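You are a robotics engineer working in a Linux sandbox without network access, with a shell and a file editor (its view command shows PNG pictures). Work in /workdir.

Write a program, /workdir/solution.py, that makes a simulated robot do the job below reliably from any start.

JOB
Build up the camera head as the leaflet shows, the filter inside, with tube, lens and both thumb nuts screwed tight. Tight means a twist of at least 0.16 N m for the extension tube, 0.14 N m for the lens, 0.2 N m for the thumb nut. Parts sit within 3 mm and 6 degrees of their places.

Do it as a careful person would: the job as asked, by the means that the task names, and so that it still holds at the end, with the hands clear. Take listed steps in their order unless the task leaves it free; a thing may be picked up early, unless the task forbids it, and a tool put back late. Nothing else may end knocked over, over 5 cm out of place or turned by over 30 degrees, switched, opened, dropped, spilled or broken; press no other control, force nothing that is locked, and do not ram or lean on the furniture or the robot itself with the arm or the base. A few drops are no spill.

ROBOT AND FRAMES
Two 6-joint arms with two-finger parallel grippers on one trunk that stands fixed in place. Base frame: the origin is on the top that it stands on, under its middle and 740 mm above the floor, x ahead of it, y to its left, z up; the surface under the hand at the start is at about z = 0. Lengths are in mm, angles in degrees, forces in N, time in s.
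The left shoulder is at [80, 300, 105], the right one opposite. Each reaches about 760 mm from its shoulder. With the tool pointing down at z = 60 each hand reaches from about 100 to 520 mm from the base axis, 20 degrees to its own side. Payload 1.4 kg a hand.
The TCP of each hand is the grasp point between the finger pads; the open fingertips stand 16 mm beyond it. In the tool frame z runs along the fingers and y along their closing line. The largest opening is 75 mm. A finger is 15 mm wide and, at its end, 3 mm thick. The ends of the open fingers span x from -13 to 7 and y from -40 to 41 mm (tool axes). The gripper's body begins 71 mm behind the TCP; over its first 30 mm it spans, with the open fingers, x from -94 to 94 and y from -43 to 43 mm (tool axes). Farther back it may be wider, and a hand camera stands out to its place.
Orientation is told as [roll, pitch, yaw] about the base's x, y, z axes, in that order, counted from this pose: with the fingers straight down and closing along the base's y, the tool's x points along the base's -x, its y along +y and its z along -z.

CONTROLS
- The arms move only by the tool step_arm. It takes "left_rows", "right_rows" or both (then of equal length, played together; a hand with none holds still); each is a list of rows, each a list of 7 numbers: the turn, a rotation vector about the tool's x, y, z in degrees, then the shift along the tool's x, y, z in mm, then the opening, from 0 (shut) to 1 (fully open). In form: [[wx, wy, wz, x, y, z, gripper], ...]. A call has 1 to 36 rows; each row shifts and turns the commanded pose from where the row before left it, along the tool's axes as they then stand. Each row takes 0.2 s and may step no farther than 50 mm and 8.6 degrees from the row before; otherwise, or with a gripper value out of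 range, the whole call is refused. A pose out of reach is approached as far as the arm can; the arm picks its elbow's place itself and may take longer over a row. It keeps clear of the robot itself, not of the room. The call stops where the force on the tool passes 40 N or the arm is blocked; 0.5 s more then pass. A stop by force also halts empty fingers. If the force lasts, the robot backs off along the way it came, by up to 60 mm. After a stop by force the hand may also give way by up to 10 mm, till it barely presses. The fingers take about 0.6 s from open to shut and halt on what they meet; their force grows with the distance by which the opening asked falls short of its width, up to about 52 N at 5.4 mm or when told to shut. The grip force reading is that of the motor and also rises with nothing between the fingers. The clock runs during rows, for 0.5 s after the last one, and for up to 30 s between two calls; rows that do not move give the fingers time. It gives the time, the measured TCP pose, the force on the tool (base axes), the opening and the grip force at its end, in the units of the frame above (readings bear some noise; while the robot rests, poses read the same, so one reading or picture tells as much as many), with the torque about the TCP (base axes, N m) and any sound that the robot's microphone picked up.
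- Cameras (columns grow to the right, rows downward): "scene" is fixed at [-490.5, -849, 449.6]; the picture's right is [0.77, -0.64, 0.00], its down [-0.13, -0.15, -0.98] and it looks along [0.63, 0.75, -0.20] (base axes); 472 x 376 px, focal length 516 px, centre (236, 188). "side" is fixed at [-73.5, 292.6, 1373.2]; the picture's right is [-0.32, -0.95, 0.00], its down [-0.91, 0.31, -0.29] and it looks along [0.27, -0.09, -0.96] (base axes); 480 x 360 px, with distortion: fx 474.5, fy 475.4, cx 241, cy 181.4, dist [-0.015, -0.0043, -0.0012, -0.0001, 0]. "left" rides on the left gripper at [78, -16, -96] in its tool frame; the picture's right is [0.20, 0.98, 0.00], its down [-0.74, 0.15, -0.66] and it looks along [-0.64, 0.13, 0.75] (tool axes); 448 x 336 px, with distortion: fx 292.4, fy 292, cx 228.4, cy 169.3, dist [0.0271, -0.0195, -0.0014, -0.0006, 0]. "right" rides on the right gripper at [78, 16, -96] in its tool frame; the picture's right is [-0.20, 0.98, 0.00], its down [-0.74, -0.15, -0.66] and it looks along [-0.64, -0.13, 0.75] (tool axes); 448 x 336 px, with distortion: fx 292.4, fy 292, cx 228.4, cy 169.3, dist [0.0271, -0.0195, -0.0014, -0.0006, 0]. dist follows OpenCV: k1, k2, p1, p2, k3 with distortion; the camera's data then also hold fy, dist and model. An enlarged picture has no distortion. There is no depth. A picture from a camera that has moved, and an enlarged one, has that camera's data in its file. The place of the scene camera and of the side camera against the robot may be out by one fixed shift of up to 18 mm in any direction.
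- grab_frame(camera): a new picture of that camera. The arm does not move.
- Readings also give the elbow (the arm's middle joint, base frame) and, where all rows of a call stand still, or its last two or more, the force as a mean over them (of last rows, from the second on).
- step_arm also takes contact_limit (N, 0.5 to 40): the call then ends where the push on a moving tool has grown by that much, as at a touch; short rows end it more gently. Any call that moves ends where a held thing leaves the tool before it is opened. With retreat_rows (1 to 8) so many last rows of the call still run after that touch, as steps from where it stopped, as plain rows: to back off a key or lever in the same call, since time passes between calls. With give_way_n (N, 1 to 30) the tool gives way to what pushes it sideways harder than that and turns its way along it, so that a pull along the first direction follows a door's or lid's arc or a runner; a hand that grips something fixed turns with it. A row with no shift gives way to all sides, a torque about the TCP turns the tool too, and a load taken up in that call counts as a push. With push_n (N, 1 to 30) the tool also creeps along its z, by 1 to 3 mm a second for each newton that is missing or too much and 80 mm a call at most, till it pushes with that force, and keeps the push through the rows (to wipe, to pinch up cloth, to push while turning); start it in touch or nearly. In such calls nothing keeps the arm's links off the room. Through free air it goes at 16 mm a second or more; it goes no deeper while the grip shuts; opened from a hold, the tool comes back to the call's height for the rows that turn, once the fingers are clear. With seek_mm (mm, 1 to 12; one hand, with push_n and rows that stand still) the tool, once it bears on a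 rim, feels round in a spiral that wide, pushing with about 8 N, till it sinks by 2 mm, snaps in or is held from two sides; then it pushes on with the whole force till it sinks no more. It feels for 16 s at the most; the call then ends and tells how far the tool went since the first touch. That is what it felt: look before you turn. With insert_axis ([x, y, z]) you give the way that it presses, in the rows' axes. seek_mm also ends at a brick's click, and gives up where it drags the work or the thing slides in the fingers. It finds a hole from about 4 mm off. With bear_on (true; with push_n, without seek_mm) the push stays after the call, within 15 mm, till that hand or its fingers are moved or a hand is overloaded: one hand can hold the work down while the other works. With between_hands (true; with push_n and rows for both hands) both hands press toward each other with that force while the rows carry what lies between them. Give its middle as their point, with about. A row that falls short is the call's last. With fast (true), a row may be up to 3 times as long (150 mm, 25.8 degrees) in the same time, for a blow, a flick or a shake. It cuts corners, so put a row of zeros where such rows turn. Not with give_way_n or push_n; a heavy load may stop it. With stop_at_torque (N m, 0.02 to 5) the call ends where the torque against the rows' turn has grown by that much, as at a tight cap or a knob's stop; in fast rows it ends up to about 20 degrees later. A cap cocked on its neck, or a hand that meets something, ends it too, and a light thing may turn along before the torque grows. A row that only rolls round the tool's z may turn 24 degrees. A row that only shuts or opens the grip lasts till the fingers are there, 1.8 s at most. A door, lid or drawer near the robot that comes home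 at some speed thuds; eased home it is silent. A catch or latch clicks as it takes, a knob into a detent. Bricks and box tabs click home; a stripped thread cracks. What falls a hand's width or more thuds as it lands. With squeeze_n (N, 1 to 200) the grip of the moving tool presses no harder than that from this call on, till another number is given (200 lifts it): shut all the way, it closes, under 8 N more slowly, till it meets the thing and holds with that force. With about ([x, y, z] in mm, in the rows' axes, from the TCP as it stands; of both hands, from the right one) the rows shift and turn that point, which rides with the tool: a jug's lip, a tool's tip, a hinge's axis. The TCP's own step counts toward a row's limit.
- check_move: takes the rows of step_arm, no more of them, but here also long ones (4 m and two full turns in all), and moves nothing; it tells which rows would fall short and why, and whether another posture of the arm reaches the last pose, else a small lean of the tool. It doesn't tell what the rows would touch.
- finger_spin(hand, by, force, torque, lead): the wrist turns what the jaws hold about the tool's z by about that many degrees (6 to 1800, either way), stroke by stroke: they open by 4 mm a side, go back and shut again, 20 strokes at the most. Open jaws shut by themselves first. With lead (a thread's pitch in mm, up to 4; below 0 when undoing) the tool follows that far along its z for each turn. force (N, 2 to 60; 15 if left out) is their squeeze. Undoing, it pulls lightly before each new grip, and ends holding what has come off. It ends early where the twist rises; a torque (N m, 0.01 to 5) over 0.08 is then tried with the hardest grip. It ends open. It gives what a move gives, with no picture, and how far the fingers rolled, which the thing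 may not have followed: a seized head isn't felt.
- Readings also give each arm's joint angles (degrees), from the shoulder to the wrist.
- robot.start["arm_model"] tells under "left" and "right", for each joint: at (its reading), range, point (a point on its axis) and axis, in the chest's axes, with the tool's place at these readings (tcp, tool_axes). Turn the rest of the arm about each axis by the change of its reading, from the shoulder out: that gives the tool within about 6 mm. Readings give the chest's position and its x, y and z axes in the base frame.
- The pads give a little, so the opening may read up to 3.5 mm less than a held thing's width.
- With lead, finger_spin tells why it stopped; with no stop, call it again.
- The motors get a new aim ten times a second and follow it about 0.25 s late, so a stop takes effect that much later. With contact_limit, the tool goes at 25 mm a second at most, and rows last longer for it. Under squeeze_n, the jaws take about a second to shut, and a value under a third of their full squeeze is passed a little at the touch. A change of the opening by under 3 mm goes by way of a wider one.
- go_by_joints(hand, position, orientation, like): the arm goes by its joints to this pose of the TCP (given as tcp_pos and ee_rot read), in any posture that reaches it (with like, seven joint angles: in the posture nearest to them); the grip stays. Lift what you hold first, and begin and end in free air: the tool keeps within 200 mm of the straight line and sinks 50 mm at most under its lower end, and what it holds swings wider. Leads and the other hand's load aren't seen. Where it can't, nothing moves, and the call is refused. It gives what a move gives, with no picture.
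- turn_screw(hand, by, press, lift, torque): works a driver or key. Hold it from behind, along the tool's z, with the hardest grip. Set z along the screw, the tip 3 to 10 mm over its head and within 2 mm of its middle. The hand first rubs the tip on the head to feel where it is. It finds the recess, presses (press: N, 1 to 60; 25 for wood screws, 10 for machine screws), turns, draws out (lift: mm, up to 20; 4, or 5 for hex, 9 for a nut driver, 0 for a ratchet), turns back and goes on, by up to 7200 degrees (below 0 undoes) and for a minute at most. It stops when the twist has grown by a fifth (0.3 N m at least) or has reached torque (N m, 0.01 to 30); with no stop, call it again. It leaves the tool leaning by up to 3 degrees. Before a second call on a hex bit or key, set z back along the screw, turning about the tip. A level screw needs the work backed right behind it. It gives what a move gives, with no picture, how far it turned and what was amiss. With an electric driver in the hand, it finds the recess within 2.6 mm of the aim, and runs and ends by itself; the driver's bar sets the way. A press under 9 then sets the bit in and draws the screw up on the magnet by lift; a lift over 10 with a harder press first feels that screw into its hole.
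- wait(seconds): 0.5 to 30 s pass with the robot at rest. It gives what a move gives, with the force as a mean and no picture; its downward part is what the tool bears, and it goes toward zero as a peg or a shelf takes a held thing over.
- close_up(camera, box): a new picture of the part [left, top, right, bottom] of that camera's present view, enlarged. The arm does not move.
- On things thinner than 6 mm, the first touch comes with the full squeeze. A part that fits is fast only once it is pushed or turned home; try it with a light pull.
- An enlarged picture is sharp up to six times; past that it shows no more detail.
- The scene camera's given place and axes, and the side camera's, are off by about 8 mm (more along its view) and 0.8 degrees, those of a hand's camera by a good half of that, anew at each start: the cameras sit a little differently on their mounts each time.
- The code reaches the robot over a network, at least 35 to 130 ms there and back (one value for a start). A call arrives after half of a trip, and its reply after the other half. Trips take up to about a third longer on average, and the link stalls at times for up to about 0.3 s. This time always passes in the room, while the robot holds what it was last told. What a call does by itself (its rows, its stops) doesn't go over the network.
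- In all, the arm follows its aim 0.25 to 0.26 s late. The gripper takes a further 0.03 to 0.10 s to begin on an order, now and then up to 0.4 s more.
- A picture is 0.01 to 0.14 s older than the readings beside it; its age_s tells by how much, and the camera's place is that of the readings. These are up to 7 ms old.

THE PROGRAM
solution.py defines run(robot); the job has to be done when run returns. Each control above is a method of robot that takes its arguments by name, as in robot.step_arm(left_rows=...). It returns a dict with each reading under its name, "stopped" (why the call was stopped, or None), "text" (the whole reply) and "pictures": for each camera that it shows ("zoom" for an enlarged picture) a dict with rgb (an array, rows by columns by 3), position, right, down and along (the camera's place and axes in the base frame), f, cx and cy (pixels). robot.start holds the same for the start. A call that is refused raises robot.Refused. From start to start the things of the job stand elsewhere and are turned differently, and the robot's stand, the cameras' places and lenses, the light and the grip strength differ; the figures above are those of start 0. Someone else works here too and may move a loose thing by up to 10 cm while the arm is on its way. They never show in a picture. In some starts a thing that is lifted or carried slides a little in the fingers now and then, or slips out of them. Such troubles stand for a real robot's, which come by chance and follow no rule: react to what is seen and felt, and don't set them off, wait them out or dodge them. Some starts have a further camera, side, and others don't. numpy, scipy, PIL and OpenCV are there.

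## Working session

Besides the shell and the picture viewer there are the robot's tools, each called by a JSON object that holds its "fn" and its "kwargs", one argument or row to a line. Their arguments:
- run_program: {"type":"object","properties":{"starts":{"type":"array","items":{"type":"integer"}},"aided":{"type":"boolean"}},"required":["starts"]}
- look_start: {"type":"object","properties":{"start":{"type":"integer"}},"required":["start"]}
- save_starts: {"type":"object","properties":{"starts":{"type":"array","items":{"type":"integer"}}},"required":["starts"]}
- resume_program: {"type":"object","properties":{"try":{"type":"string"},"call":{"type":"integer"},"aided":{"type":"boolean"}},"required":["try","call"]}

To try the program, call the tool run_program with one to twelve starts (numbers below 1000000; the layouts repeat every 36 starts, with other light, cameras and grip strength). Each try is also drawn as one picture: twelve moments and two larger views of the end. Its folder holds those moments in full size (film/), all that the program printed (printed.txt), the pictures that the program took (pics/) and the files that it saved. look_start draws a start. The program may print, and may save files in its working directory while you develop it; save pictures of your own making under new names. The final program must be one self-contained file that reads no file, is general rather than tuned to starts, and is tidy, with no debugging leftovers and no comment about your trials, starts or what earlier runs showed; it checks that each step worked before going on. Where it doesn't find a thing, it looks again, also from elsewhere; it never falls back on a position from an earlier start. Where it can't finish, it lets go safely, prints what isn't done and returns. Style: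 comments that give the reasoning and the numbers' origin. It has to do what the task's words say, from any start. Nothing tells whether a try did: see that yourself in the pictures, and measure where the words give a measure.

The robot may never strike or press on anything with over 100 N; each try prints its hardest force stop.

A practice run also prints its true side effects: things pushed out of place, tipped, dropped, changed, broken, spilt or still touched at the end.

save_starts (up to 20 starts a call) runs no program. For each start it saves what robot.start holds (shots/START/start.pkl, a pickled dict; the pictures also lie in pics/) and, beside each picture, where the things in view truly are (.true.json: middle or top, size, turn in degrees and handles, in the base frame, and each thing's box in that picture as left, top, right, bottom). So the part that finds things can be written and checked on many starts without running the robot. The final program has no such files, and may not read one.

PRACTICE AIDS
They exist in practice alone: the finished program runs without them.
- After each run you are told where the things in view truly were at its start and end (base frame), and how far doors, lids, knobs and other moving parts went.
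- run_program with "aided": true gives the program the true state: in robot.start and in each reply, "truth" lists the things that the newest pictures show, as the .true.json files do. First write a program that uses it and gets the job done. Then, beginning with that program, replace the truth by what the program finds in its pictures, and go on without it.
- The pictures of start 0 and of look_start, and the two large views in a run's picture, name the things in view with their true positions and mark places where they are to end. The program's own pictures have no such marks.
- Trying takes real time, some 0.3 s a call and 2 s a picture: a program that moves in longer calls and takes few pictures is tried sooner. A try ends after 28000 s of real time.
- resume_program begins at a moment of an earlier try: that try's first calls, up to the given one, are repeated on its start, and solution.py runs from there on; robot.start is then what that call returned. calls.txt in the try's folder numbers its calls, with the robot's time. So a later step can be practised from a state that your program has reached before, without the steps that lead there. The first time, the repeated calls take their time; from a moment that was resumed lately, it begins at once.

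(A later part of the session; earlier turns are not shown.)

```bash
cd /workdir; cat src/i_job.py
```

```text
from h_work import *  #DEV


# ----------------------------------------------------------------------------
# The job.
# ----------------------------------------------------------------------------
def seat_at(kind, x, entry, inside, rest, z, twist=0.0):
    return Seat(kind, frame(p=(x, 0, z)), entry - z, inside - z, rest - z, twist)


# The leaflet's steps in their order. The heights are those of a part's underside over the bench,
# as Seat explains them; the twists are the ones that the job asks for.
STEPS = [seat_at(RED_FILTER, 0, MOUNT_TOP, 60.4, 58.3, 54.6),
         seat_at(EXTENSION_TUBE, 0, MOUNT_TOP, 59.8, 58.0, 56.3, 0.16),
         seat_at(CAMERA_LENS, 0, 73.3, 71.8, 70.8, 68.8, 0.14),
         *(seat_at(ORANGE_SPACER, x, STUD_TOP, 55.0, 51.5, 51.5) for x in (-STUD_X, STUD_X)),
         seat_at(RING_LIGHT, 0, STUD_TOP, 110.0, 107.6, 107.6),
         *(seat_at(THUMB_NUT, x, STUD_TOP, 126.5, 123.8, 117.6, 0.2) for x in (-STUD_X, STUD_X))]


class Missing(Trouble):
    """A thing was not found in a full search."""


class Job:
    def __init__(self, robot):
        self.cell = Cell(robot)
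        self.survey = Survey(self.cell)

    def get_ready(self):
        cell, survey = self.cell, self.survey
        for hand in cell.hands:
            hand.glide([hand.q + (0, -3, -16, 6, 0, 0)], CARRYING)   # straight up: a stud may stand between the fingers
            hand.synchronise()
            hand.glide([np.r_[hand.q[0], -20, 80, 84, 90, 0], PERCH], BRISK)
            sight_fingers(hand)
        for perch in OTHER_PERCHES:
            survey.sweep(perch)
            if survey.find_base():
                break
        else:
            raise Missing("the camera base is nowhere to be seen")
        for hand in cell.hands:
            survey.calibrate(hand)
        survey.map_bench()
        checkpoint('mapped')  #DEV
        # All parts are found first, so that the hands can keep clear of them. The large and gaudy go before the black.
        for kind in (RING_LIGHT, EXTENSION_TUBE, ORANGE_SPACER, ORANGE_SPACER, RED_FILTER, CAMERA_LENS, THUMB_NUT, THUMB_NUT):
            if not survey.find(kind):
                print(f"A {kind.name} is not to be seen yet; it will be looked for again in its turn.")
        cell.park()
        for t in cell.things[3:]: note('THING', _shape_name(t.shape), t.middle, heading(t.pose[:3, 0]), angle_between(t.pose[:3, 2], UP))  #DEV
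        checkpoint('found')  #DEV

    def choose(self, seat):
        """The loose part that is nearest to a seat."""
        place = (self.cell.base.pose @ seat.pose)[:3, 3]
        loose = [thing for thing in self.cell.things if thing.kind is seat.kind and thing.on_base is None]
        part = min(loose, key=lambda thing: np.linalg.norm(thing.middle - place), default=None) or self.survey.find(seat.kind)
        if part is None:
            raise Missing(f"the {seat.kind.name} is nowhere to be seen")
        return part

    def bring(self, part, seat):
        for _ in range(6):
            if is_seated(part, seat, self.cell):
                return
            self.cell.park()
            plan = plan_next(self.cell, part, seat)
            note('PLAN', seat.kind.name, plan.hand.name, plan.seat is seat, 'lean', 180 - angle_between(plan.grip[:3, 2], UP), plan.hand.postures(part.pose @ plan.grip).round(), plan.hand.postures(plan.end).round())  #DEV
            plan.hand.shunned += [part.pose @ plan.grip, plan.end]   # should this go wrong, the next try differs
            take(part, plan)
            put(part, plan)
            if not sight_part(plan.hand, part, 8):
                raise Lost(f"the {part.kind.name} did not stay where it was put")
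            note('PUT', offset(part, plan.seat, self.cell), angle_between(part.pose[:3, 2], UP))  #DEV
            withdraw(plan.hand, max(HOVER, plan.seat.entry - 15))
            del plan.hand.shunned[-2:]
        raise Trouble(f"the {part.kind.name} does not get to its place")

    def recover(self):
        """Puts back what is held and takes both hands away."""
        for hand in self.cell.hands:
            if hand.load and hand.gap > hand.load.kind.width / 3:
                put_back(hand)
            hand.load = None
            if abs(hand.q - PERCH).max() > 3:
                hand.set_jaws(hand.gap + LOOSE if hand.opening < hand.gap - 1 else hand.gap)
                withdraw(hand)
        self.cell.park()

    def look_again(self, part, seat):
        """Whether a part is where it was last seen or, if that was over its seat, has sunk there."""
        if self.survey.confirm(part):
            return True
        if np.hypot(*offset(part, seat, self.cell)[:2]) < 15:
            part.pose = shifted(self.cell.base.pose @ seat.pose, seat.rest * UP)
            return self.survey.confirm(part)
        return False

    def build_in(self, seat):
        part, troubled = None, False
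        for tries_left in range(8, -1, -1):
            try:
                if troubled:
                    self.recover()
                    if part and not self.look_again(part, seat):
                        self.cell.things.remove(part)
                        part, self.survey.views = None, []
                part = part or self.choose(seat)
                self.bring(part, seat)
                checkpoint(f'set {STEPS.index(seat)}')  #DEV
                for hand in self.cell.hands:
                    hand.shunned.clear()
                if seat.twist:
                    self.cell.park()
                    Screwing(self.cell, part, seat).run()
                part.on_base = seat.pose
                self.cell.refresh()
                checkpoint(f'done {STEPS.index(seat)}')  #DEV
                return
            except Trouble as trouble:
                note('TROUBLE', trouble)  #DEV
                if not tries_left or isinstance(trouble, Missing):
                    raise
                print(f"{trouble}; trying again")
                troubled = True

    def finish(self):
        """Lets go and takes the hands clear."""
        for _ in range(3):
            try:
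                return self.recover()
            except Trouble as trouble:
                print(f"The hands are not yet clear: {trouble}.")


def run(robot):
    job, left = Job(robot), list(STEPS)
    try:
        job.get_ready()
        while left:
            job.build_in(left[0])
            left.pop(0)
    except Trouble as trouble:
        print(f"Stopped: {trouble}. Not built in: {', '.join(seat.kind.name for seat in left)}.")
    job.finish()
```

```bash
cd /workdir; cat src/h_work.py
```

```text
from g_plan import *  #DEV


# ----------------------------------------------------------------------------
# Taking, carrying and fitting parts.
# ----------------------------------------------------------------------------
PAD_FRICTION = 0.47   # the jaws slip on a knurled rim at this times their squeeze times its diameter
TWIST_DOUBT = 0.26    # N m; the joints' friction adds up to about 0.15 to the twist that is read
HOME = 1.3            # a part seen lower than this over its place is down; heights are seen to about 0.6 mm


class Lost(Trouble):
    """A part is not where it was."""


def unspun(pose, like):
    """A round part's pose, turned about its own axis to be as near as can be to another."""
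    return frame(turn_onto(like[:3, 2], pose[:3, 2]) @ like[:3, :3], pose[:3, 3])


def offset(part, seat, cell):
    """How far a part is from its seat, in the camera base's axes."""
    return (inv(cell.base.pose) @ part.pose)[:3, 3] - seat.pose[:3, 3]


def is_seated(part, seat, cell):
    """Whether a part is down in its place or, if it has a thread, on the start of that."""
    x, y, z = offset(part, seat, cell)
    return np.hypot(x, y) < 3 and z < (seat.inside + 0.5 if seat.twist else 2.2) and angle_between(part.pose[:3, 2], UP) < 5


def take(part, plan):
    hand, kind = plan.hand, part.kind

    def look(doubt):
        before = part.pose
        if not sight_part(hand, part, doubt):
            raise Lost(f"the {kind.name} is not where it was")
        if kind is not RING_LIGHT:
            part.pose = unspun(part.pose, before)
        if angle_between(part.pose[:3, 2], UP) < 3:
            part.pose = turned_about(part.pose, turn_onto(part.pose[:3, 2], UP), apply(part.pose @ plan.grip, PAD))
        return part.pose @ plan.grip

    hand.other.park()
    hand.opening = WIDEST
    hand.travel(hand.postures(shifted(part.pose @ plan.grip, HOVER * UP)))
    tool = look(15)
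    above = apply(part.pose, kind.shape.corners)[:, 2].max() + 10 - apply(tool, PAD)[2]
    hand.opening = plan.opening
    hand.line(shifted(tool, above * UP), 2 * GENTLE)
    tool = look(4)
    hand.settle(shifted(tool, above * UP), PAD, 1.5, 2.5)
    hand.line(shifted(tool, UP), GENTLE)
    tool = look(3)
    hand.settle(tool, PAD, 0.8, 0.8)
    hand.set_jaws(0)
    if abs(hand.gap + 1 - kind.width) > 3.5:
        raise Trouble(f"the jaws did not shut squarely on the {kind.name}")
    hand.load, hand.origin = part, (hand.pose, lowest(part))
    hand.belief.restart("held", inv(plan.grip), [2, 2, 2, 1.5, 1.5, 1.5])
    hand.line(shifted(tool, HOVER * UP), 2 * GENTLE)


def sight_load(hand, tipped=False):
    """Learns how the load sits in the fingers. With tipped, it may have swung far since it was last seen.

    Between flat pads it can only slide along them and tip about the closing line.
    """
    part, belief, found = hand.load, hand.belief, []
    before, doubt = belief.pose("held"), 8 if tipped else 3
    view = View(hand, apply(part.pose, part.shape.corners), doubt + 2)
    for tip in range(-48, 49, 12) if tipped else [0]:
        poses = [hand.pose @ turned_about(before, about(1, tip + more), PAD) for more in (0, -4, 4)]
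        fit = view.measure(part, doubt, poses)
        held = belief.pose((hand.name, "mount")) @ fit.pose
        between = abs(apply(held, part.shape.middle)[1]) < 3.5 and abs(held[1, 2]) < np.sin(np.radians(5))
        if between and convincing(view, part.kind, fit):
            found.append((fit.merit * (1 - abs(tip) / 300), held))
    if not found:
        if tipped:
            raise Trouble(f"the {part.kind.name} does not show in the fingers")
        return sight_load(hand, True)
    held = max(found, key=lambda item: item[0])[1]
    note('held moved', difference(unspun(held, before), before))  #DEV
    belief.restart("held", held if part.kind is RING_LIGHT else unspun(held, before), [0] * 6)
    hand.cell.refresh()


def put(part, plan):
    """Carries a held part to its seat, lowers it there and lets go."""
    hand, seat, cell, belief = plan.hand, plan.seat, plan.hand.cell, plan.hand.belief

    def tool_at(lift):
        held, goal = belief.pose("held"), cell.base.pose @ seat.pose
        if part.kind is not RING_LIGHT:
            goal = unspun(goal, plan.end @ held)
        elif goal[:3, 0] @ (plan.end @ held)[:3, 0] < 0:
            goal = goal @ frame(about(2, 180))
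        return shifted(goal, lift * UP) @ inv(held)

    def underside():
        return belief.pose("held")[:3, 3]

    def height():
        return offset(part, seat, cell)[2]

    def line_up():
        for _ in range(4):
            hand.settle(tool_at(seat.entry + 2.5), underside(), 0.4)
            sight_base(hand)
            sight_load(hand)
            note('OFFER', offset(part, seat, cell) - seat.entry * UP, 'askew', difference(tool_at(0), hand.pose)[:3])  #DEV
            if np.hypot(*offset(part, seat, cell)[:2]) < 0.7 and height() < seat.entry + 4:
                break

    def lower():
        """The arm gives by about 1 mm a newton, so short steps are gentle."""
        stalls = 0
        while stalls < (2 if height() > seat.rest + 0.8 else 1) and height() > seat.rest - 1.5:
            before = height()
            if seat.rest + 7 < before < seat.entry - 3:
                hand.line(tool_at(max(before - min(seat.entry - before + 4, 20), seat.rest + 2)), GENTLE)
            else:
                hand.inch(underside(), -(4 + 1.5 * stalls) * UP, learning=0)
            stalls = 0 if height() < before - 0.5 else stalls + 1
            note('LOWER', offset(part, seat, cell), cell.last[hand.name + '_force'])  #DEV

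    def feel_round():
        """Slides the part to and fro over the middle of its seat, each time another way and farther, till it sinks."""
        for k in range(14):
            goal = (cell.base.pose @ seat.pose)[:3, 3] + about(2, 150 * k)[:, 0] * (0.5 + 0.12 * k) * (k > 0)
            hand.inch(underside(), np.r_[(goal - part.pose[:3, 3])[:2], -3], learning=0)
            note('FELT', offset(part, seat, cell))  #DEV
            if height() < seat.inside:
                break

    hand.travel(hand.postures(tool_at(seat.entry + 20)))
    if seat.entry:
        sight_base(hand)
    sight_load(hand, tipped=True)
    if ease_at(hand, part, seat, tool_at(0)) < -1:   # it has shifted in the fingers: come from another side
        spins = np.array([0, 180]) if part.kind is RING_LIGHT else SPINS
        ends = cell.base.pose @ seat.pose @ frame(about(2, spins)) @ inv(belief.pose("held"))
        worth = ease_at(hand, part, seat, ends)
        note('SHIFTED', worth.max())  #DEV
        if worth.max() < -1:
            raise Trouble(f"the {part.kind.name} has shifted too far in the fingers")
        plan.end = ends[worth.argmax()]
        hand.travel(hand.postures(tool_at(seat.entry + 20)))
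    for _ in range(3):
        hand.line(tool_at(seat.entry + 4), GENTLE)
        if seat.entry:
            line_up()
        checkpoint('offered ' + part.kind.name)  #DEV
        lower()
        if height() > seat.inside:
            feel_round()
            lower()
        sight_load(hand)
        note('DOWN', offset(part, seat, cell), 'toward camera', (part.pose[:3, 3] - (cell.base.pose @ seat.pose)[:3, 3])[:2] @ unit(hand.pose[:2, 0]))  #DEV
        if height() < seat.inside:
            break
    else:
        raise Trouble(f"the {part.kind.name} does not go in")
    let_go(hand)


def lowest(part):
    return apply(part.pose, part.shape.corners)[:, 2].min()


def put_back(hand):
    """Sets the load down where it was taken."""
    tool, floor = hand.origin
    height = hand.pose[2, 3]
    withdraw(hand, 10)
    if hand.pose[2, 3] > height + 3:   # else it has caught on its thread, and stays there
        withdraw(hand, STUD_TOP + 15 - lowest(hand.load))
        hand.travel(hand.postures(shifted(tool, HOVER * UP)))
        hand.line(shifted(tool, max(HOVER + floor - lowest(hand.load), 0) * UP), GENTLE)
    let_go(hand)


def let_go(hand):
    hand.play([hand.q])   # takes the push off
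    part, hand.load = hand.load, None
    hand.set_jaws(part.kind.width + LOOSE)


def withdraw(hand, lift=HOVER):
    """Straight up, as far as the wrist allows."""
    path = hand.postures(np.array([shifted(hand.pose, z * UP) for z in np.arange(4, max(lift, 4) + 1, 4)]))
    path = path[np.cumprod(hand.margin(path) > 0) > 0]
    if len(path):
        hand.glide(path, 2 * GENTLE)


class Screwing:
    """Turns a part down its thread with strokes of the whole arm, as the leaning wrist can't roll about the thread's axis."""

    def __init__(self, cell, part, seat):
        self.cell, self.part, self.seat, self.kind = cell, part, seat, part.kind
        options = [(*plan_strokes(hand, part, seat), hand) for hand in cell.hands]
        worth, self.lean, self.spins, self.hand = max(options, key=lambda option: option[0])
        if not worth:
            raise Trouble(f"no hand has room to turn the {self.kind.name}")
        self.middle, self.height = np.median(self.spins), seat.rest
        note('STROKES', self.hand.name, self.lean, self.spins[0], self.spins[-1])  #DEV

    def tools(self, spins, lift=0.0):
        at_seat = self.cell.base.pose @ self.seat.pose @ grip(self.kind.grip_height, spins, self.lean)
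        return shifted(at_seat, (self.height + lift) * UP)

    @property
    def spin(self):
        return self.middle + wrap(heading((inv(self.cell.base.pose) @ self.hand.pose)[:3, 1]) - 90 - self.middle)

    def look(self):
        if not (sight_part(self.hand, self.part, 3) and is_seated(self.part, self.seat, self.cell)):
            return False
        self.height = np.clip(offset(self.part, self.seat, self.cell)[2], 0, self.seat.rest + 1)
        note('HEIGHT', offset(self.part, self.seat, self.cell))  #DEV
        return True

    def swing_to(self, spin):
        """Round the part with open jaws."""
        self.hand.opening, self.hand.squeeze = self.kind.width + LOOSE, FIRM
        spins = np.linspace(self.spin, spin, int(abs(spin - self.spin) / 7.5) + 2)[1:]
        self.hand.play(self.hand.postures(self.tools(spins)), jaws_first=True)

    def turn(self, spins, slip, **stop):
        """Through these spins, with a grip that slips at that twist."""
        hand = self.hand
        shutting, hand.opening, hand.squeeze = hand.opening > 0, 0, slip / (PAD_FRICTION * self.kind.width / 1000)
        return hand.play(hand.postures(self.tools(spins, -0.5)), jaws_first=shutting, **stop)

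    def run_down(self):
        """Light strokes till the part meets its shoulder. A thread that binds higher up is turned back and started anew."""
        hand, binds = self.hand, 0
        for count in range(int((self.seat.rest / 0.75 + 3) * 360 / np.ptp(self.spins))):   # no pitch is under 0.75 mm
            self.swing_to(self.spins[0])
            stopped = self.turn(self.spins[1:], 0.3, stop_at_torque=0.08)["stopped"]
            note('STROKE', self.spins[0] - self.spin, self.cell.last[hand.name + "_torque"][2], hand.gap)  #DEV
            if abs(hand.gap + 1 - self.kind.width) > 3.5:
                raise Trouble(f"the jaws did not shut squarely on the {self.kind.name}")
            if stopped or count % 3 == 2:
                hand.set_jaws(self.kind.width + LOOSE)
                if binds:
                    sight_base(hand)
                self.look()
            if stopped:
                hand.synchronise()
                if self.height < HOME:
                    return
                binds += 1
                if binds % 2 == 0:
                    self.swing_to(self.spins[-1])
                    self.turn(self.spins[-2::-1], 0.3)
        raise Trouble(f"the {self.kind.name} does not run down its thread")

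    def tighten(self):
        """One slow stroke; whether the part got tight in it.

        From the shoulder on, the twist climbs over some 30 degrees. It is read at rest, and has to be there twice.
        """
        reached = 0
        self.swing_to(min(self.middle + 32, self.spins[0]))
        for spin in np.arange(self.spin - 4, max(self.middle - 32, self.spins[-1]), -4):
            twist = self.turn(np.array([spin]), 0.65)[self.hand.name + "_torque"][2]
            note('TIGHTEN', self.spin, twist, self.hand.gap)  #DEV
            reached += twist > self.seat.twist + TWIST_DOUBT
            if reached == 2:
                break
        self.hand.opening, self.hand.squeeze = self.kind.width + LOOSE, FIRM
        self.hand.play([self.hand.q])   # takes the twist off
        return reached == 2

    def run(self):
        hand = self.hand
        hand.opening = self.kind.width + LOOSE
        hand.travel(hand.postures(self.tools(self.middle, HOVER)))
        sight_base(hand)
        if not self.look():
            raise Lost(f"the {self.kind.name} is not on its thread")
        hand.line(self.tools(self.middle), 2 * GENTLE)
        sight_base(hand)
        try:
            for _ in range(5):
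                self.run_down()
                checkpoint('snug ' + self.kind.name)  #DEV
                if self.tighten():
                    break
            else:
                raise Trouble(f"the {self.kind.name} does not get tight")
        finally:
            self.swing_to(self.middle)   # the way out is free here
        sight_base(hand)
        if not self.look() or self.height > 1.5 * HOME:
            raise Trouble(f"the {self.kind.name} does not show on its shoulder")
        withdraw(hand)
```

```bash
cd /workdir; cat src/e_hand.py src/c_shapes.py
```

```text
from d_belief import *  #DEV


# ----------------------------------------------------------------------------
# Moving an arm.
# ----------------------------------------------------------------------------
# Friction leaves each joint this many degrees short of its aim; the shoulder's grows with its load.
DEAD_BAND = np.array([0.3, 0.1, 0.55, 0.5, 0.45, 0.46])
DEAD_BAND_PER_MM = np.array([0.0, 0.0019, 0.0, 0.0, 0.0, 0.0])
LASH = np.array([0.1, 0.0, 0.0, 0.0, 0.0, 0.06])   # the joints that bear no weight trail their motors
# Every move of a joint ends a little at random, so small ones are left to as few as can do them:
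# the shoulder for the height, and the two that tip the wrist, whose levers are short.
FINE = np.eye(6)[[1, 3, 4]]
PERCH = np.array([0.0, -35.0, 86.0, 84.0, 85.0, 95.0])   # drawn in and high up, the camera looking down
BRISK, CARRYING, GENTLE = 170.0, 110.0, 25.0             # mm/s
ROW_TIME = 0.2
FIRM = 25.0    # N of squeeze to carry a part
BERTH = 55.0   # the robot refuses to bring one arm much nearer than this to the other


class Trouble(Exception):
    """A step did not go as planned."""


class Thing:
    def __init__(self, shape, pose, kind=None):
        self.shape, self.pose, self.kind = shape, pose, kind
        self.on_base = None   # its pose in the camera base's frame, once it is built in

    @property
    def middle(self):
        return apply(self.pose, self.shape.middle)

    def distance(self, points):
        return self.shape.distance(apply(inv(self.pose), points))


class Cell:
    """The robot and what is known of the things round it."""

    def __init__(self, robot):
        self.robot, self.belief = robot, Belief()
        self.things = [Thing(POLE, frame())] + [Thing(ARM_FOOT, frame(p=p * (1, 1, 0))) for p in FOOT.values()]
        # Till the bench is mapped, the hands stay above anything that may stand on it.
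        self.unmapped = [Thing(Shape(blocks=[(120, -900, 0, 900, 900, 110), (400, -900, 0, 900, 900, 250)]), frame())]
        self.base = None
        self.last = robot.start  #DEV
        self.hands = [Hand(self, name) for name in MIRROR]
        self.hands[0].other, self.hands[1].other = self.hands[::-1]

    def call(self, control, **arguments):
        try:
            reply = getattr(self.robot, control)(**arguments)
        except self.robot.Refused as refusal:
            raise Trouble(f"{control} was refused: {refusal}") from refusal
        for hand in self.hands:
            hand.read(reply)
        self.last = reply if "clock" in reply and control != "close_up" else self.last  #DEV
        self.refresh()
        return reply

    def park(self):
        for hand in sorted(self.hands, key=lambda hand: -hand.pose[2, 3]):
            hand.park()

    def refresh(self):
        """Brings the poses of the base, of what is built on it and of what is held up to date."""
        if self.base:
            self.base.pose = self.belief.pose("base")
        for thing in self.things:
            if thing.on_base is not None:
                thing.pose = self.base.pose @ thing.on_base
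        for hand in self.hands:
            if hand.load:
                hand.load.pose = hand.pose @ self.belief.pose("held")


class Hand:
    def __init__(self, cell, name):
        self.cell, self.belief, self.name = cell, cell.belief, name
        self.q, self.other = PERCH, None
        self.load = self.origin = None   # what it holds; the tool's pose and the floor's height where that was taken
        self.shunned = []                # poses of the tool at which the present step has gone wrong
        self.read(cell.robot.start)
        self.aim, self.opening, self.squeeze = forward(name, self.q), WIDEST, FIRM
        self.trim = np.zeros((2, 6))   # what this arm's joints add to the dead band, backward and forward

    def read(self, reply):
        if self.name + "_tcp_pos" not in reply:
            return
        R = Rotation.from_euler("xyz", reply[self.name + "_ee_rot"], degrees=True).as_matrix() @ TOOL_DOWN
        q = postures(self.name, frame(R, reply[self.name + "_tcp_pos"]))
        q = np.clip(self.q, q - LASH, q + LASH)
        self.belief.moved(self.name, np.maximum(abs(q - self.q) - 0.04, 0))
        self.q, self.gap = q, min(round(4 * reply[self.name + "_finger_gap"]) / 4, WIDEST)

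    @property
    def pose(self):
        return self.belief.tool(self.name, self.q)

    def postures(self, T):
        return self.belief.postures(self.name, T)

    def margin(self, q):
        """Degrees left to the nearest joint stop, as read or truly; below zero where a pose is out of reach."""
        true = q + self.belief[self.name, "zero"]
        return np.nan_to_num(np.minimum(np.minimum(q, true) - Q_MIN, Q_MAX - np.maximum(q, true)), nan=-90.0).min(axis=-1)

    def check_reach(self, path):
        if self.margin(np.array(path)).min() < -5:
            raise Trouble(f"a pose is out of the {self.name} arm's reach")

    def bodies(self):
        """Upper arm, forearm and gripper, as things in the other hand's way or view."""
        places = chain(self.name, self.q)[1]
        links = [Thing(ARM_LINK, frame(turn_onto(UP, b - a), a)) for a, b in zip(places[:2], places[1:3])]
        return links + [Thing(gripper_shape(self.gap), self.pose)]

    def clearance(self, q, gap=None, ignore=(), bench=True):
        """For each posture, the least distance of arm and load from anything else."""
        q = np.asarray(q)
        tools, places = self.belief.tool(self.name, q), chain(self.name, q)[1]
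        balls = gripper_balls(self.name, round(self.gap if gap is None else gap))
        s = np.linspace(0, 1, 6)[:, None]
        points = [apply(tools, balls[:, :3]), places[:, 1:2] * (1 - s) + places[:, 2:3] * s]
        radii = [balls[:, 3], np.full(len(s), 50)]
        if self.load and self.load not in ignore:
            points.append(apply(tools @ self.belief.pose("held"), self.load.shape.skin))
            radii.append(np.zeros(len(self.load.shape.skin)))
        points, radii = np.concatenate(points, axis=1), np.concatenate(radii)
        least = np.minimum((points[..., 2] - radii).min(axis=1), 60) if bench else np.full(len(q), 60.0)
        for thing, berth in [(t, 0) for t in self.cell.things + self.cell.unmapped] + [(t, BERTH) for t in self.other.bodies()]:
            if thing is self.load or thing in ignore:
                continue
            corners = apply(thing.pose, thing.shape.corners)
            outside = np.maximum(corners.min(0) - points, points - corners.max(0)).max(axis=-1) - radii - berth
            rows, columns = np.nonzero(outside < least[:, None])
            if len(rows):
                np.minimum.at(least, rows, thing.distance(points[rows, columns]) - radii[columns] - berth)
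        return least

    def synchronise(self, aim=None):
        """Rows are steps, so the robot's aim can drift from the one reckoned here. This sets it outright."""
        self.aim = forward(self.name, np.clip(self.q, Q_MIN + 0.5, Q_MAX - 0.5)) if aim is None else aim
        angles = Rotation.from_matrix(self.aim[:3, :3] @ TOOL_DOWN).as_euler("xyz", degrees=True)
        self.cell.call("go_by_joints", hand=self.name, position=self.aim[:3, 3].tolist(), orientation=angles.tolist(),
                       like=np.insert(self.q, 2, 0).tolist())

    def send(self, aims, **stop):
        """Plays these poses. Any stop but one that is asked for is trouble."""
        steps = []
        for before, aim in zip([self.aim, *aims], aims):
            step = difference(aim, before)
            count = int(max(np.linalg.norm(step[:3]) / 8.5, np.linalg.norm(step[3:]) / 49)) + 1   # a row's limits
            steps += [blend(before, aim, (k + 1) / count) for k in range(count)]
        aims = steps
        for first in range(0, len(aims), 36):
            rows = []
            for aim in aims[first:first + 36]:
                step = inv(self.aim) @ aim
                rows.append([*turn_of(step).round(1), *step[:3, 3].round(1), self.opening / WIDEST])
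                self.aim = self.aim @ frame(turn(rows[-1][:3]), rows[-1][3:6])
            reply = self.cell.call("step_arm", **{self.name + "_rows": rows}, squeeze_n=self.squeeze, **stop)
            if stop and "torque" in (reply["stopped"] or ""):
                self.aim = forward(self.name, self.q)
                break
            if reply["stopped"]:
                self.synchronise()
                raise Trouble(f"the {self.name} arm stopped: {reply['stopped']}")
            if "out of reach" in reply["text"]:
                self.synchronise()
                raise Trouble(f"the {self.name} arm fell short of a pose")
        return reply

    def play(self, path, learning=0.0, jaws_first=False, **stop):
        """One row for each posture, aimed ahead by what friction will take. A miss corrects that by a share."""
        self.check_reach(path)
        lean, aims, joints = 0, [self.aim] * jaws_first, np.arange(6)
        for before, q in zip([self.q, *path], path):
            lean = np.clip(lean + (q - before) / 0.05, -1, 1)
            band = DEAD_BAND + DEAD_BAND_PER_MM * outreach(q) + self.trim[1 * (lean > 0), joints]
            aims.append(forward(self.name, np.clip(q + lean * band, Q_MIN, Q_MAX)))
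        reply = self.send(aims + aims[-1:], **stop)
        self.trim[1 * (lean > 0), joints] += learning * np.clip(lean * (path[-1] - self.q), -0.5, 0.5)
        self.trim = self.trim.clip(-0.3, 0.45)
        return reply

    def spread(self, waypoints):
        """Postures at short steps through the waypoints, and the way gone at each; a degree counts as 5 mm."""
        path = np.vstack([waypoints[0]] + [np.linspace(a, b, int(abs(b - a).max() / 1.5) + 2)[1:]
                                           for a, b in zip(waypoints, waypoints[1:])])
        tools = forward(self.name, path)
        steps = inv(tools[:-1]) @ tools[1:]
        lengths = np.maximum(np.linalg.norm(steps[:, :3, 3], axis=1),
                             5 * np.degrees(Rotation.from_matrix(steps[:, :3, :3]).magnitude()))
        return path, np.r_[0, np.cumsum(np.maximum(lengths, 3 * abs(np.diff(path, axis=0)).max(axis=1)) + 1e-6)]

    def glide(self, waypoints, speed):
        """Through these postures, easing in and out."""
        self.check_reach(waypoints)
        path, gone = self.spread([self.q, *waypoints])
        rows = np.arange(int(gone[-1] / (speed * ROW_TIME)) + 3)
        times = np.cumsum(np.minimum(np.minimum(rows, rows[::-1]) + 1, 3))
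        return self.play(np.array([np.interp(times / times[-1] * gone[-1], gone, joint) for joint in path.T]).T, 0.15)

    def line(self, T, speed):
        here = self.pose
        return self.glide(self.postures(np.array([blend(here, T, s) for s in np.linspace(0.1, 1, 10)])), speed)

    def travel(self, goal):
        """To a posture by the joints, with the arm raised or drawn in as far as it takes to clear everything."""
        def lifted(q):
            raised = [q - (0, by, 0, 0, 0, 0) for by in (0, 6, 13, 22, 35, 50) if q[1] - by > -45 or not by]
            plumb = [self.postures(shifted(self.belief.tool(self.name, q), z * UP)) for z in (40, 90)]
            plumb = [p for p in plumb if self.margin(p) > 0]
            return [[p] for p in raised + plumb] + [[p, np.r_[q[0], PERCH[1:3], q[3:]]] for p in raised[::3] + plumb[-1:]]

        self.check_reach([goal])
        wanted = min(20, *self.clearance([self.q, goal])) - 1
        routes = [out + back[::-1] + [goal] for out in lifted(self.q) for back in lifted(goal)]
        best, best_room = None, min(wanted, 2)
        for route in sorted(routes, key=lambda route: abs(np.diff([self.q, *route], axis=0))[:, :3].sum()):
            room = self.clearance(self.spread([self.q, *route])[0]).min()
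            if room > best_room:
                best, best_room = route, room
            if room > wanted:
                break
        if best is None:
            raise Trouble(f"the {self.name} arm has no free way")
        self.glide(best, CARRYING if self.load else BRISK)

    def park(self):
        if abs(self.q - PERCH).max() > 3:
            self.travel(PERCH)
            self.synchronise(self.aim)

    def levers(self, point):
        """How far a point of the tool goes for a degree of each of the fine joints."""
        return (apply(self.belief.tool(self.name, self.q + 0.1 * FINE), point) - apply(self.pose, point)) / 0.1

    def inch(self, point, shift, least=0.25, learning=0.5):
        """Shifts a point of the tool by a few mm."""
        levers = self.levers(point)
        angles = np.linalg.solve(levers @ levers.T + 0.2 * np.eye(3), levers @ shift)
        step = (angles * (abs(angles) * np.linalg.norm(levers, axis=1) > least)) @ FINE
        self.play(self.q + np.linspace(0, step, int(np.linalg.norm(shift) / 2) + 2)[1:], learning)

    def settle(self, T, point, sideways, upright=1.0, tries=8):
        """Corrects till that point of the tool is within so many mm of where it would be with the tool at T."""
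        for _ in range(tries):
            miss = apply(T, point) - apply(self.pose, point)
            askew = np.linalg.norm(difference(T, self.pose)[:3])
            note('      settle', miss, askew)  #DEV
            if np.hypot(*miss[:2]) < sideways and abs(miss[2]) < upright and askew < 1.2:
                return True
            if np.hypot(*miss[:2]) < 2.0 and askew < 0.8:
                self.inch(point, miss * (1, 1, abs(miss[2]) > 0.6 * upright), 0.6 * sideways)
            else:
                self.glide([self.postures(T)], 2 * GENTLE)
        return False

    def set_jaws(self, opening, squeeze=FIRM):
        self.opening, self.squeeze = float(min(opening, WIDEST)), squeeze
        self.send([self.aim] * 2)
from b_edges import *  #DEV
from functools import lru_cache


# ----------------------------------------------------------------------------
# Shapes. All sizes were measured in enlarged pictures of the hand cameras.
# ----------------------------------------------------------------------------
def rectangle(x0, y0, x1, y1, *heights):
    corners = [(x0, y0), (x1, y0), (x1, y1), (x0, y1)]
    return [[(*corners[i - 1], z), (*corners[i], z)] for z in heights for i in range(4)]


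def centred(*rows):
    return [(0, 0, *row) for row in rows]


def at_studs(*rows):
    return [(side * STUD_X, 0, *row) for side in (-1, 1) for row in rows]


STUD_X, STUD_TOP, PLATE_TOP, MOUNT_TOP = 56.0, 131.2, 51.0, 61.7
BASE = Shape(rounds=at_studs((0, 2.95, PLATE_TOP, 130.2))
             + centred((12.7, 17.7, PLATE_TOP, 60.8), (13.7, 17.7, 60.8, MOUNT_TOP), (0, 41.9, 0, 5)),
             blocks=[(-67.8, -21.75, 46.8, 67.8, 21.75, PLATE_TOP), (-22, -17, 5, 22, 17, 46.8)],
             circles=at_studs((1.9, STUD_TOP), (2.95, 118.6))
             + centred((17.7, MOUNT_TOP), (12.7, 60.8), (17.7, PLATE_TOP), (41.9, 5)),
             sides=at_studs((2.95, 53, 128.9)), lines=rectangle(-67.8, -21.75, 67.8, 21.75, PLATE_TOP, 46.8))
FILTER = Shape(rounds=centred((10.2, 12.2, 4.5, 9), (0, 12.2, 0.4, 4.5)),
               circles=centred((12.25, 8.95), (10.15, 9.05), (12.27, 0.55)), sides=centred((12.25, 1, 8.4)))
TUBE = Shape(rounds=centred((13.7, 22.1, 16, 17), (12.7, 22.1, 6, 16), (18, 22.1, 0, 6)),
             circles=centred((22.15, 17), (12.7, 16), (12.75, 5.8), (22.28, 0), (18.2, 0)), sides=centred((22.45, 0.5, 16.5)))
LENS = Shape(rounds=centred((0, 12.4, 0, 4.7), (0, 15.8, 4.7, 31.5), (12.4, 15.8, 31.5, 35.4), (15.5, 16.1, 35.4, 37.4)),
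             circles=centred((16.1, 37.4), (12.4, 35.4), (12.4, 31.5), (16.25, 19.9), (16.25, 18.25), (15.8, 4.7), (12.4, 0)),
             sides=centred((16.65, 8.8, 16.7), (16.65, 21.5, 30.1), (16.45, 32.2, 36.9)))
SPACER = Shape(rounds=centred((3.4, 7.45, 0.5, 55.3), (4.4, 7.45, 0, 55.8)),
               circles=centred((7.46, 55.8), (7.46, 0), (3.4, 55.3), (3.4, 0.5)), sides=centred((7.46, 0.5, 55.3)))
NUT = Shape(rounds=centred((3.55, 12.55, 4.7, 14.65), (3.55, 6.9, 0, 4.7)),
            circles=centred((12.55, 14.65), (3.55, 14.65), (12.65, 4.7), (6.9, 0), (3.55, 0)),
            sides=centred((12.85, 5.2, 14.2), (6.9, 0.5, 4.7)))
LIGHT = Shape(rounds=centred((17, 28.8, 0, 15.6)),
              blocks=[(26, -10.9, 0, 67, 10.9, 9.8), (-67, -10.9, 0, -26, 10.9, 9.8)],
              circles=centred((27.45, 16.6), (18.4, 16.6), (28.85, 0)) + at_studs((3.45, 9.8)), sides=centred((28.85, 1, 14)),
              lines=[line for s in (-1, 1) for z in (0, 9.8) for line in rectangle(27 * s, -10.9, 67 * s, 10.9, z)[1:]])
# The board's two pegs are given for either way round, as its outline does not tell which.
BOARD = Shape(rounds=[(s * x, -30 * s, 0, 3.5, 6, 22) for x in (0, 50) for s in (-1, 1)],
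              blocks=[(-85, -60, 0, 85, 60, 6)], lines=rectangle(-85, -60, 85, 60, 6))
REST = Shape(blocks=[(-48, -22, 0, -36, 22, 12), (36, -22, 0, 48, 22, 12), (-36, -6, 0, 36, 6, 6)],
             lines=rectangle(-48, -22, -36, 22, 0, 12) + rectangle(36, -22, 48, 22, 0, 12) + rectangle(-38, -6, 38, 6, 4))
LEAFLET = Shape(hulls=[[(x, y, z) for x in (-210, 210) for y, z in ((-97, 0), (97, 0), (50, 265), (42, 265))]],
                lines=[[(-210, -97, 0), (210, -97, 0)]] + [[(x, -97, 0), (x, 42, 265)] for x in (-210, 210)])
CARTON = Shape(blocks=[(-108, -61, 0, 108, 61, 66)], lines=rectangle(-108, -61, 108, 61, 0, 66))
# The robot's pole and the feet of its arms, with the berth that the robot itself keeps from them.
POLE = Shape(rounds=centred((0, 60, 0, 70)),
             hulls=[[(x + back, y, z) for x in (-45, 45) for y in (-45, 45) for back, z in ((-10, 0), (-220, 700))]])
ARM_FOOT = Shape(rounds=centred((0, 80, 0, 160)), blocks=[(-45, -105, 0, 45, 105, 42)])
ARM_LINK = Shape(rounds=centred((0, 50, -40, 300)))

# Cuts through a finger: z, front x, back x, thickness, and how far the inner
# face stands back from the jaw's gap at the front and at the back.
FINGER_CUTS = np.array([(15.8, 6.1, -5.7, 2.9, -0.1, -0.1), (-9.9, 6.4, -28.0, 7.1, 0.45, 0.6),
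                        (-26.1, 7.75, -42.4, 12.1, 1.2, 1.7), (-50.0, 8.0, -84.0, 22.0, 2.4, 2.4),
                        (-71.0, 9.0, -96.0, 28.0, 2.4, 2.4)])
FINGER_END = 16.0
WIDEST = 75.0


@lru_cache(maxsize=None)
def gripper_shape(gap):
    """The gripper as cameras see it, in the tool's frame."""
    hulls, lines = [], []
    for side in (-1, 1):
        cuts = [[(x, side * (gap / 2 + y), z) for x, y in ((front, a), (front, thick), (back, b), (back, 0.6 * thick))]
                for z, front, back, thick, a, b in FINGER_CUTS]
        hulls += [a + b for a, b in zip(cuts, cuts[1:])]
        lines += [(cuts[k][i], cuts[k + 1][i]) for k in range(3) for i in range(3) if (k, i) != (2, 2)]
        lines += [(cuts[0][0], cuts[0][1]), (cuts[0][0], cuts[0][2])]
    return Shape(hulls=hulls, lines=lines, rounds=[(-44, 0, 0, 38, -245, -90)],
                 blocks=[(-94, -43, -92, 14, 43, -62)])


@lru_cache(maxsize=None)
def gripper_balls(hand, gap):
    """The gripper as balls (x, y, z, radius) in the tool's frame, for keeping clear of things."""
    balls = []
    for z in np.r_[FINGER_END, 12:-72:-5]:
        front, back, thick = (np.interp(-z, -FINGER_CUTS[:, 0], FINGER_CUTS[:, i]) for i in (1, 2, 3))
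        r = thick / 2
        cut = [(x, r, r) for x in np.linspace(front - r, back + r, int((front - back) / max(4, r)) + 1)]
        cut += [(x, y, 1) for x in (front - 1, back + 1) for y in (1, thick - 1) if thick > 5]   # its corners
        balls += [(x, side * (gap / 2 + y), min(z, FINGER_END - r), r) for x, y, r in cut for side in (-1, 1)]
    balls += [(x, y, -81, 10) for x in range(-84, 7, 15) for y in range(-33, 34, 11)]
    balls += [(-44, 0, z, 40) for z in (-115, -145, -175, -205)]
    camera = np.array([82, 17 * MIRROR[hand], -100])
    balls += [(*camera, 22)] + [(*(camera + s * ((-15, 0, -125) - camera)), 9) for s in np.linspace(0.2, 0.9, 7)]
    return np.array(balls)
```

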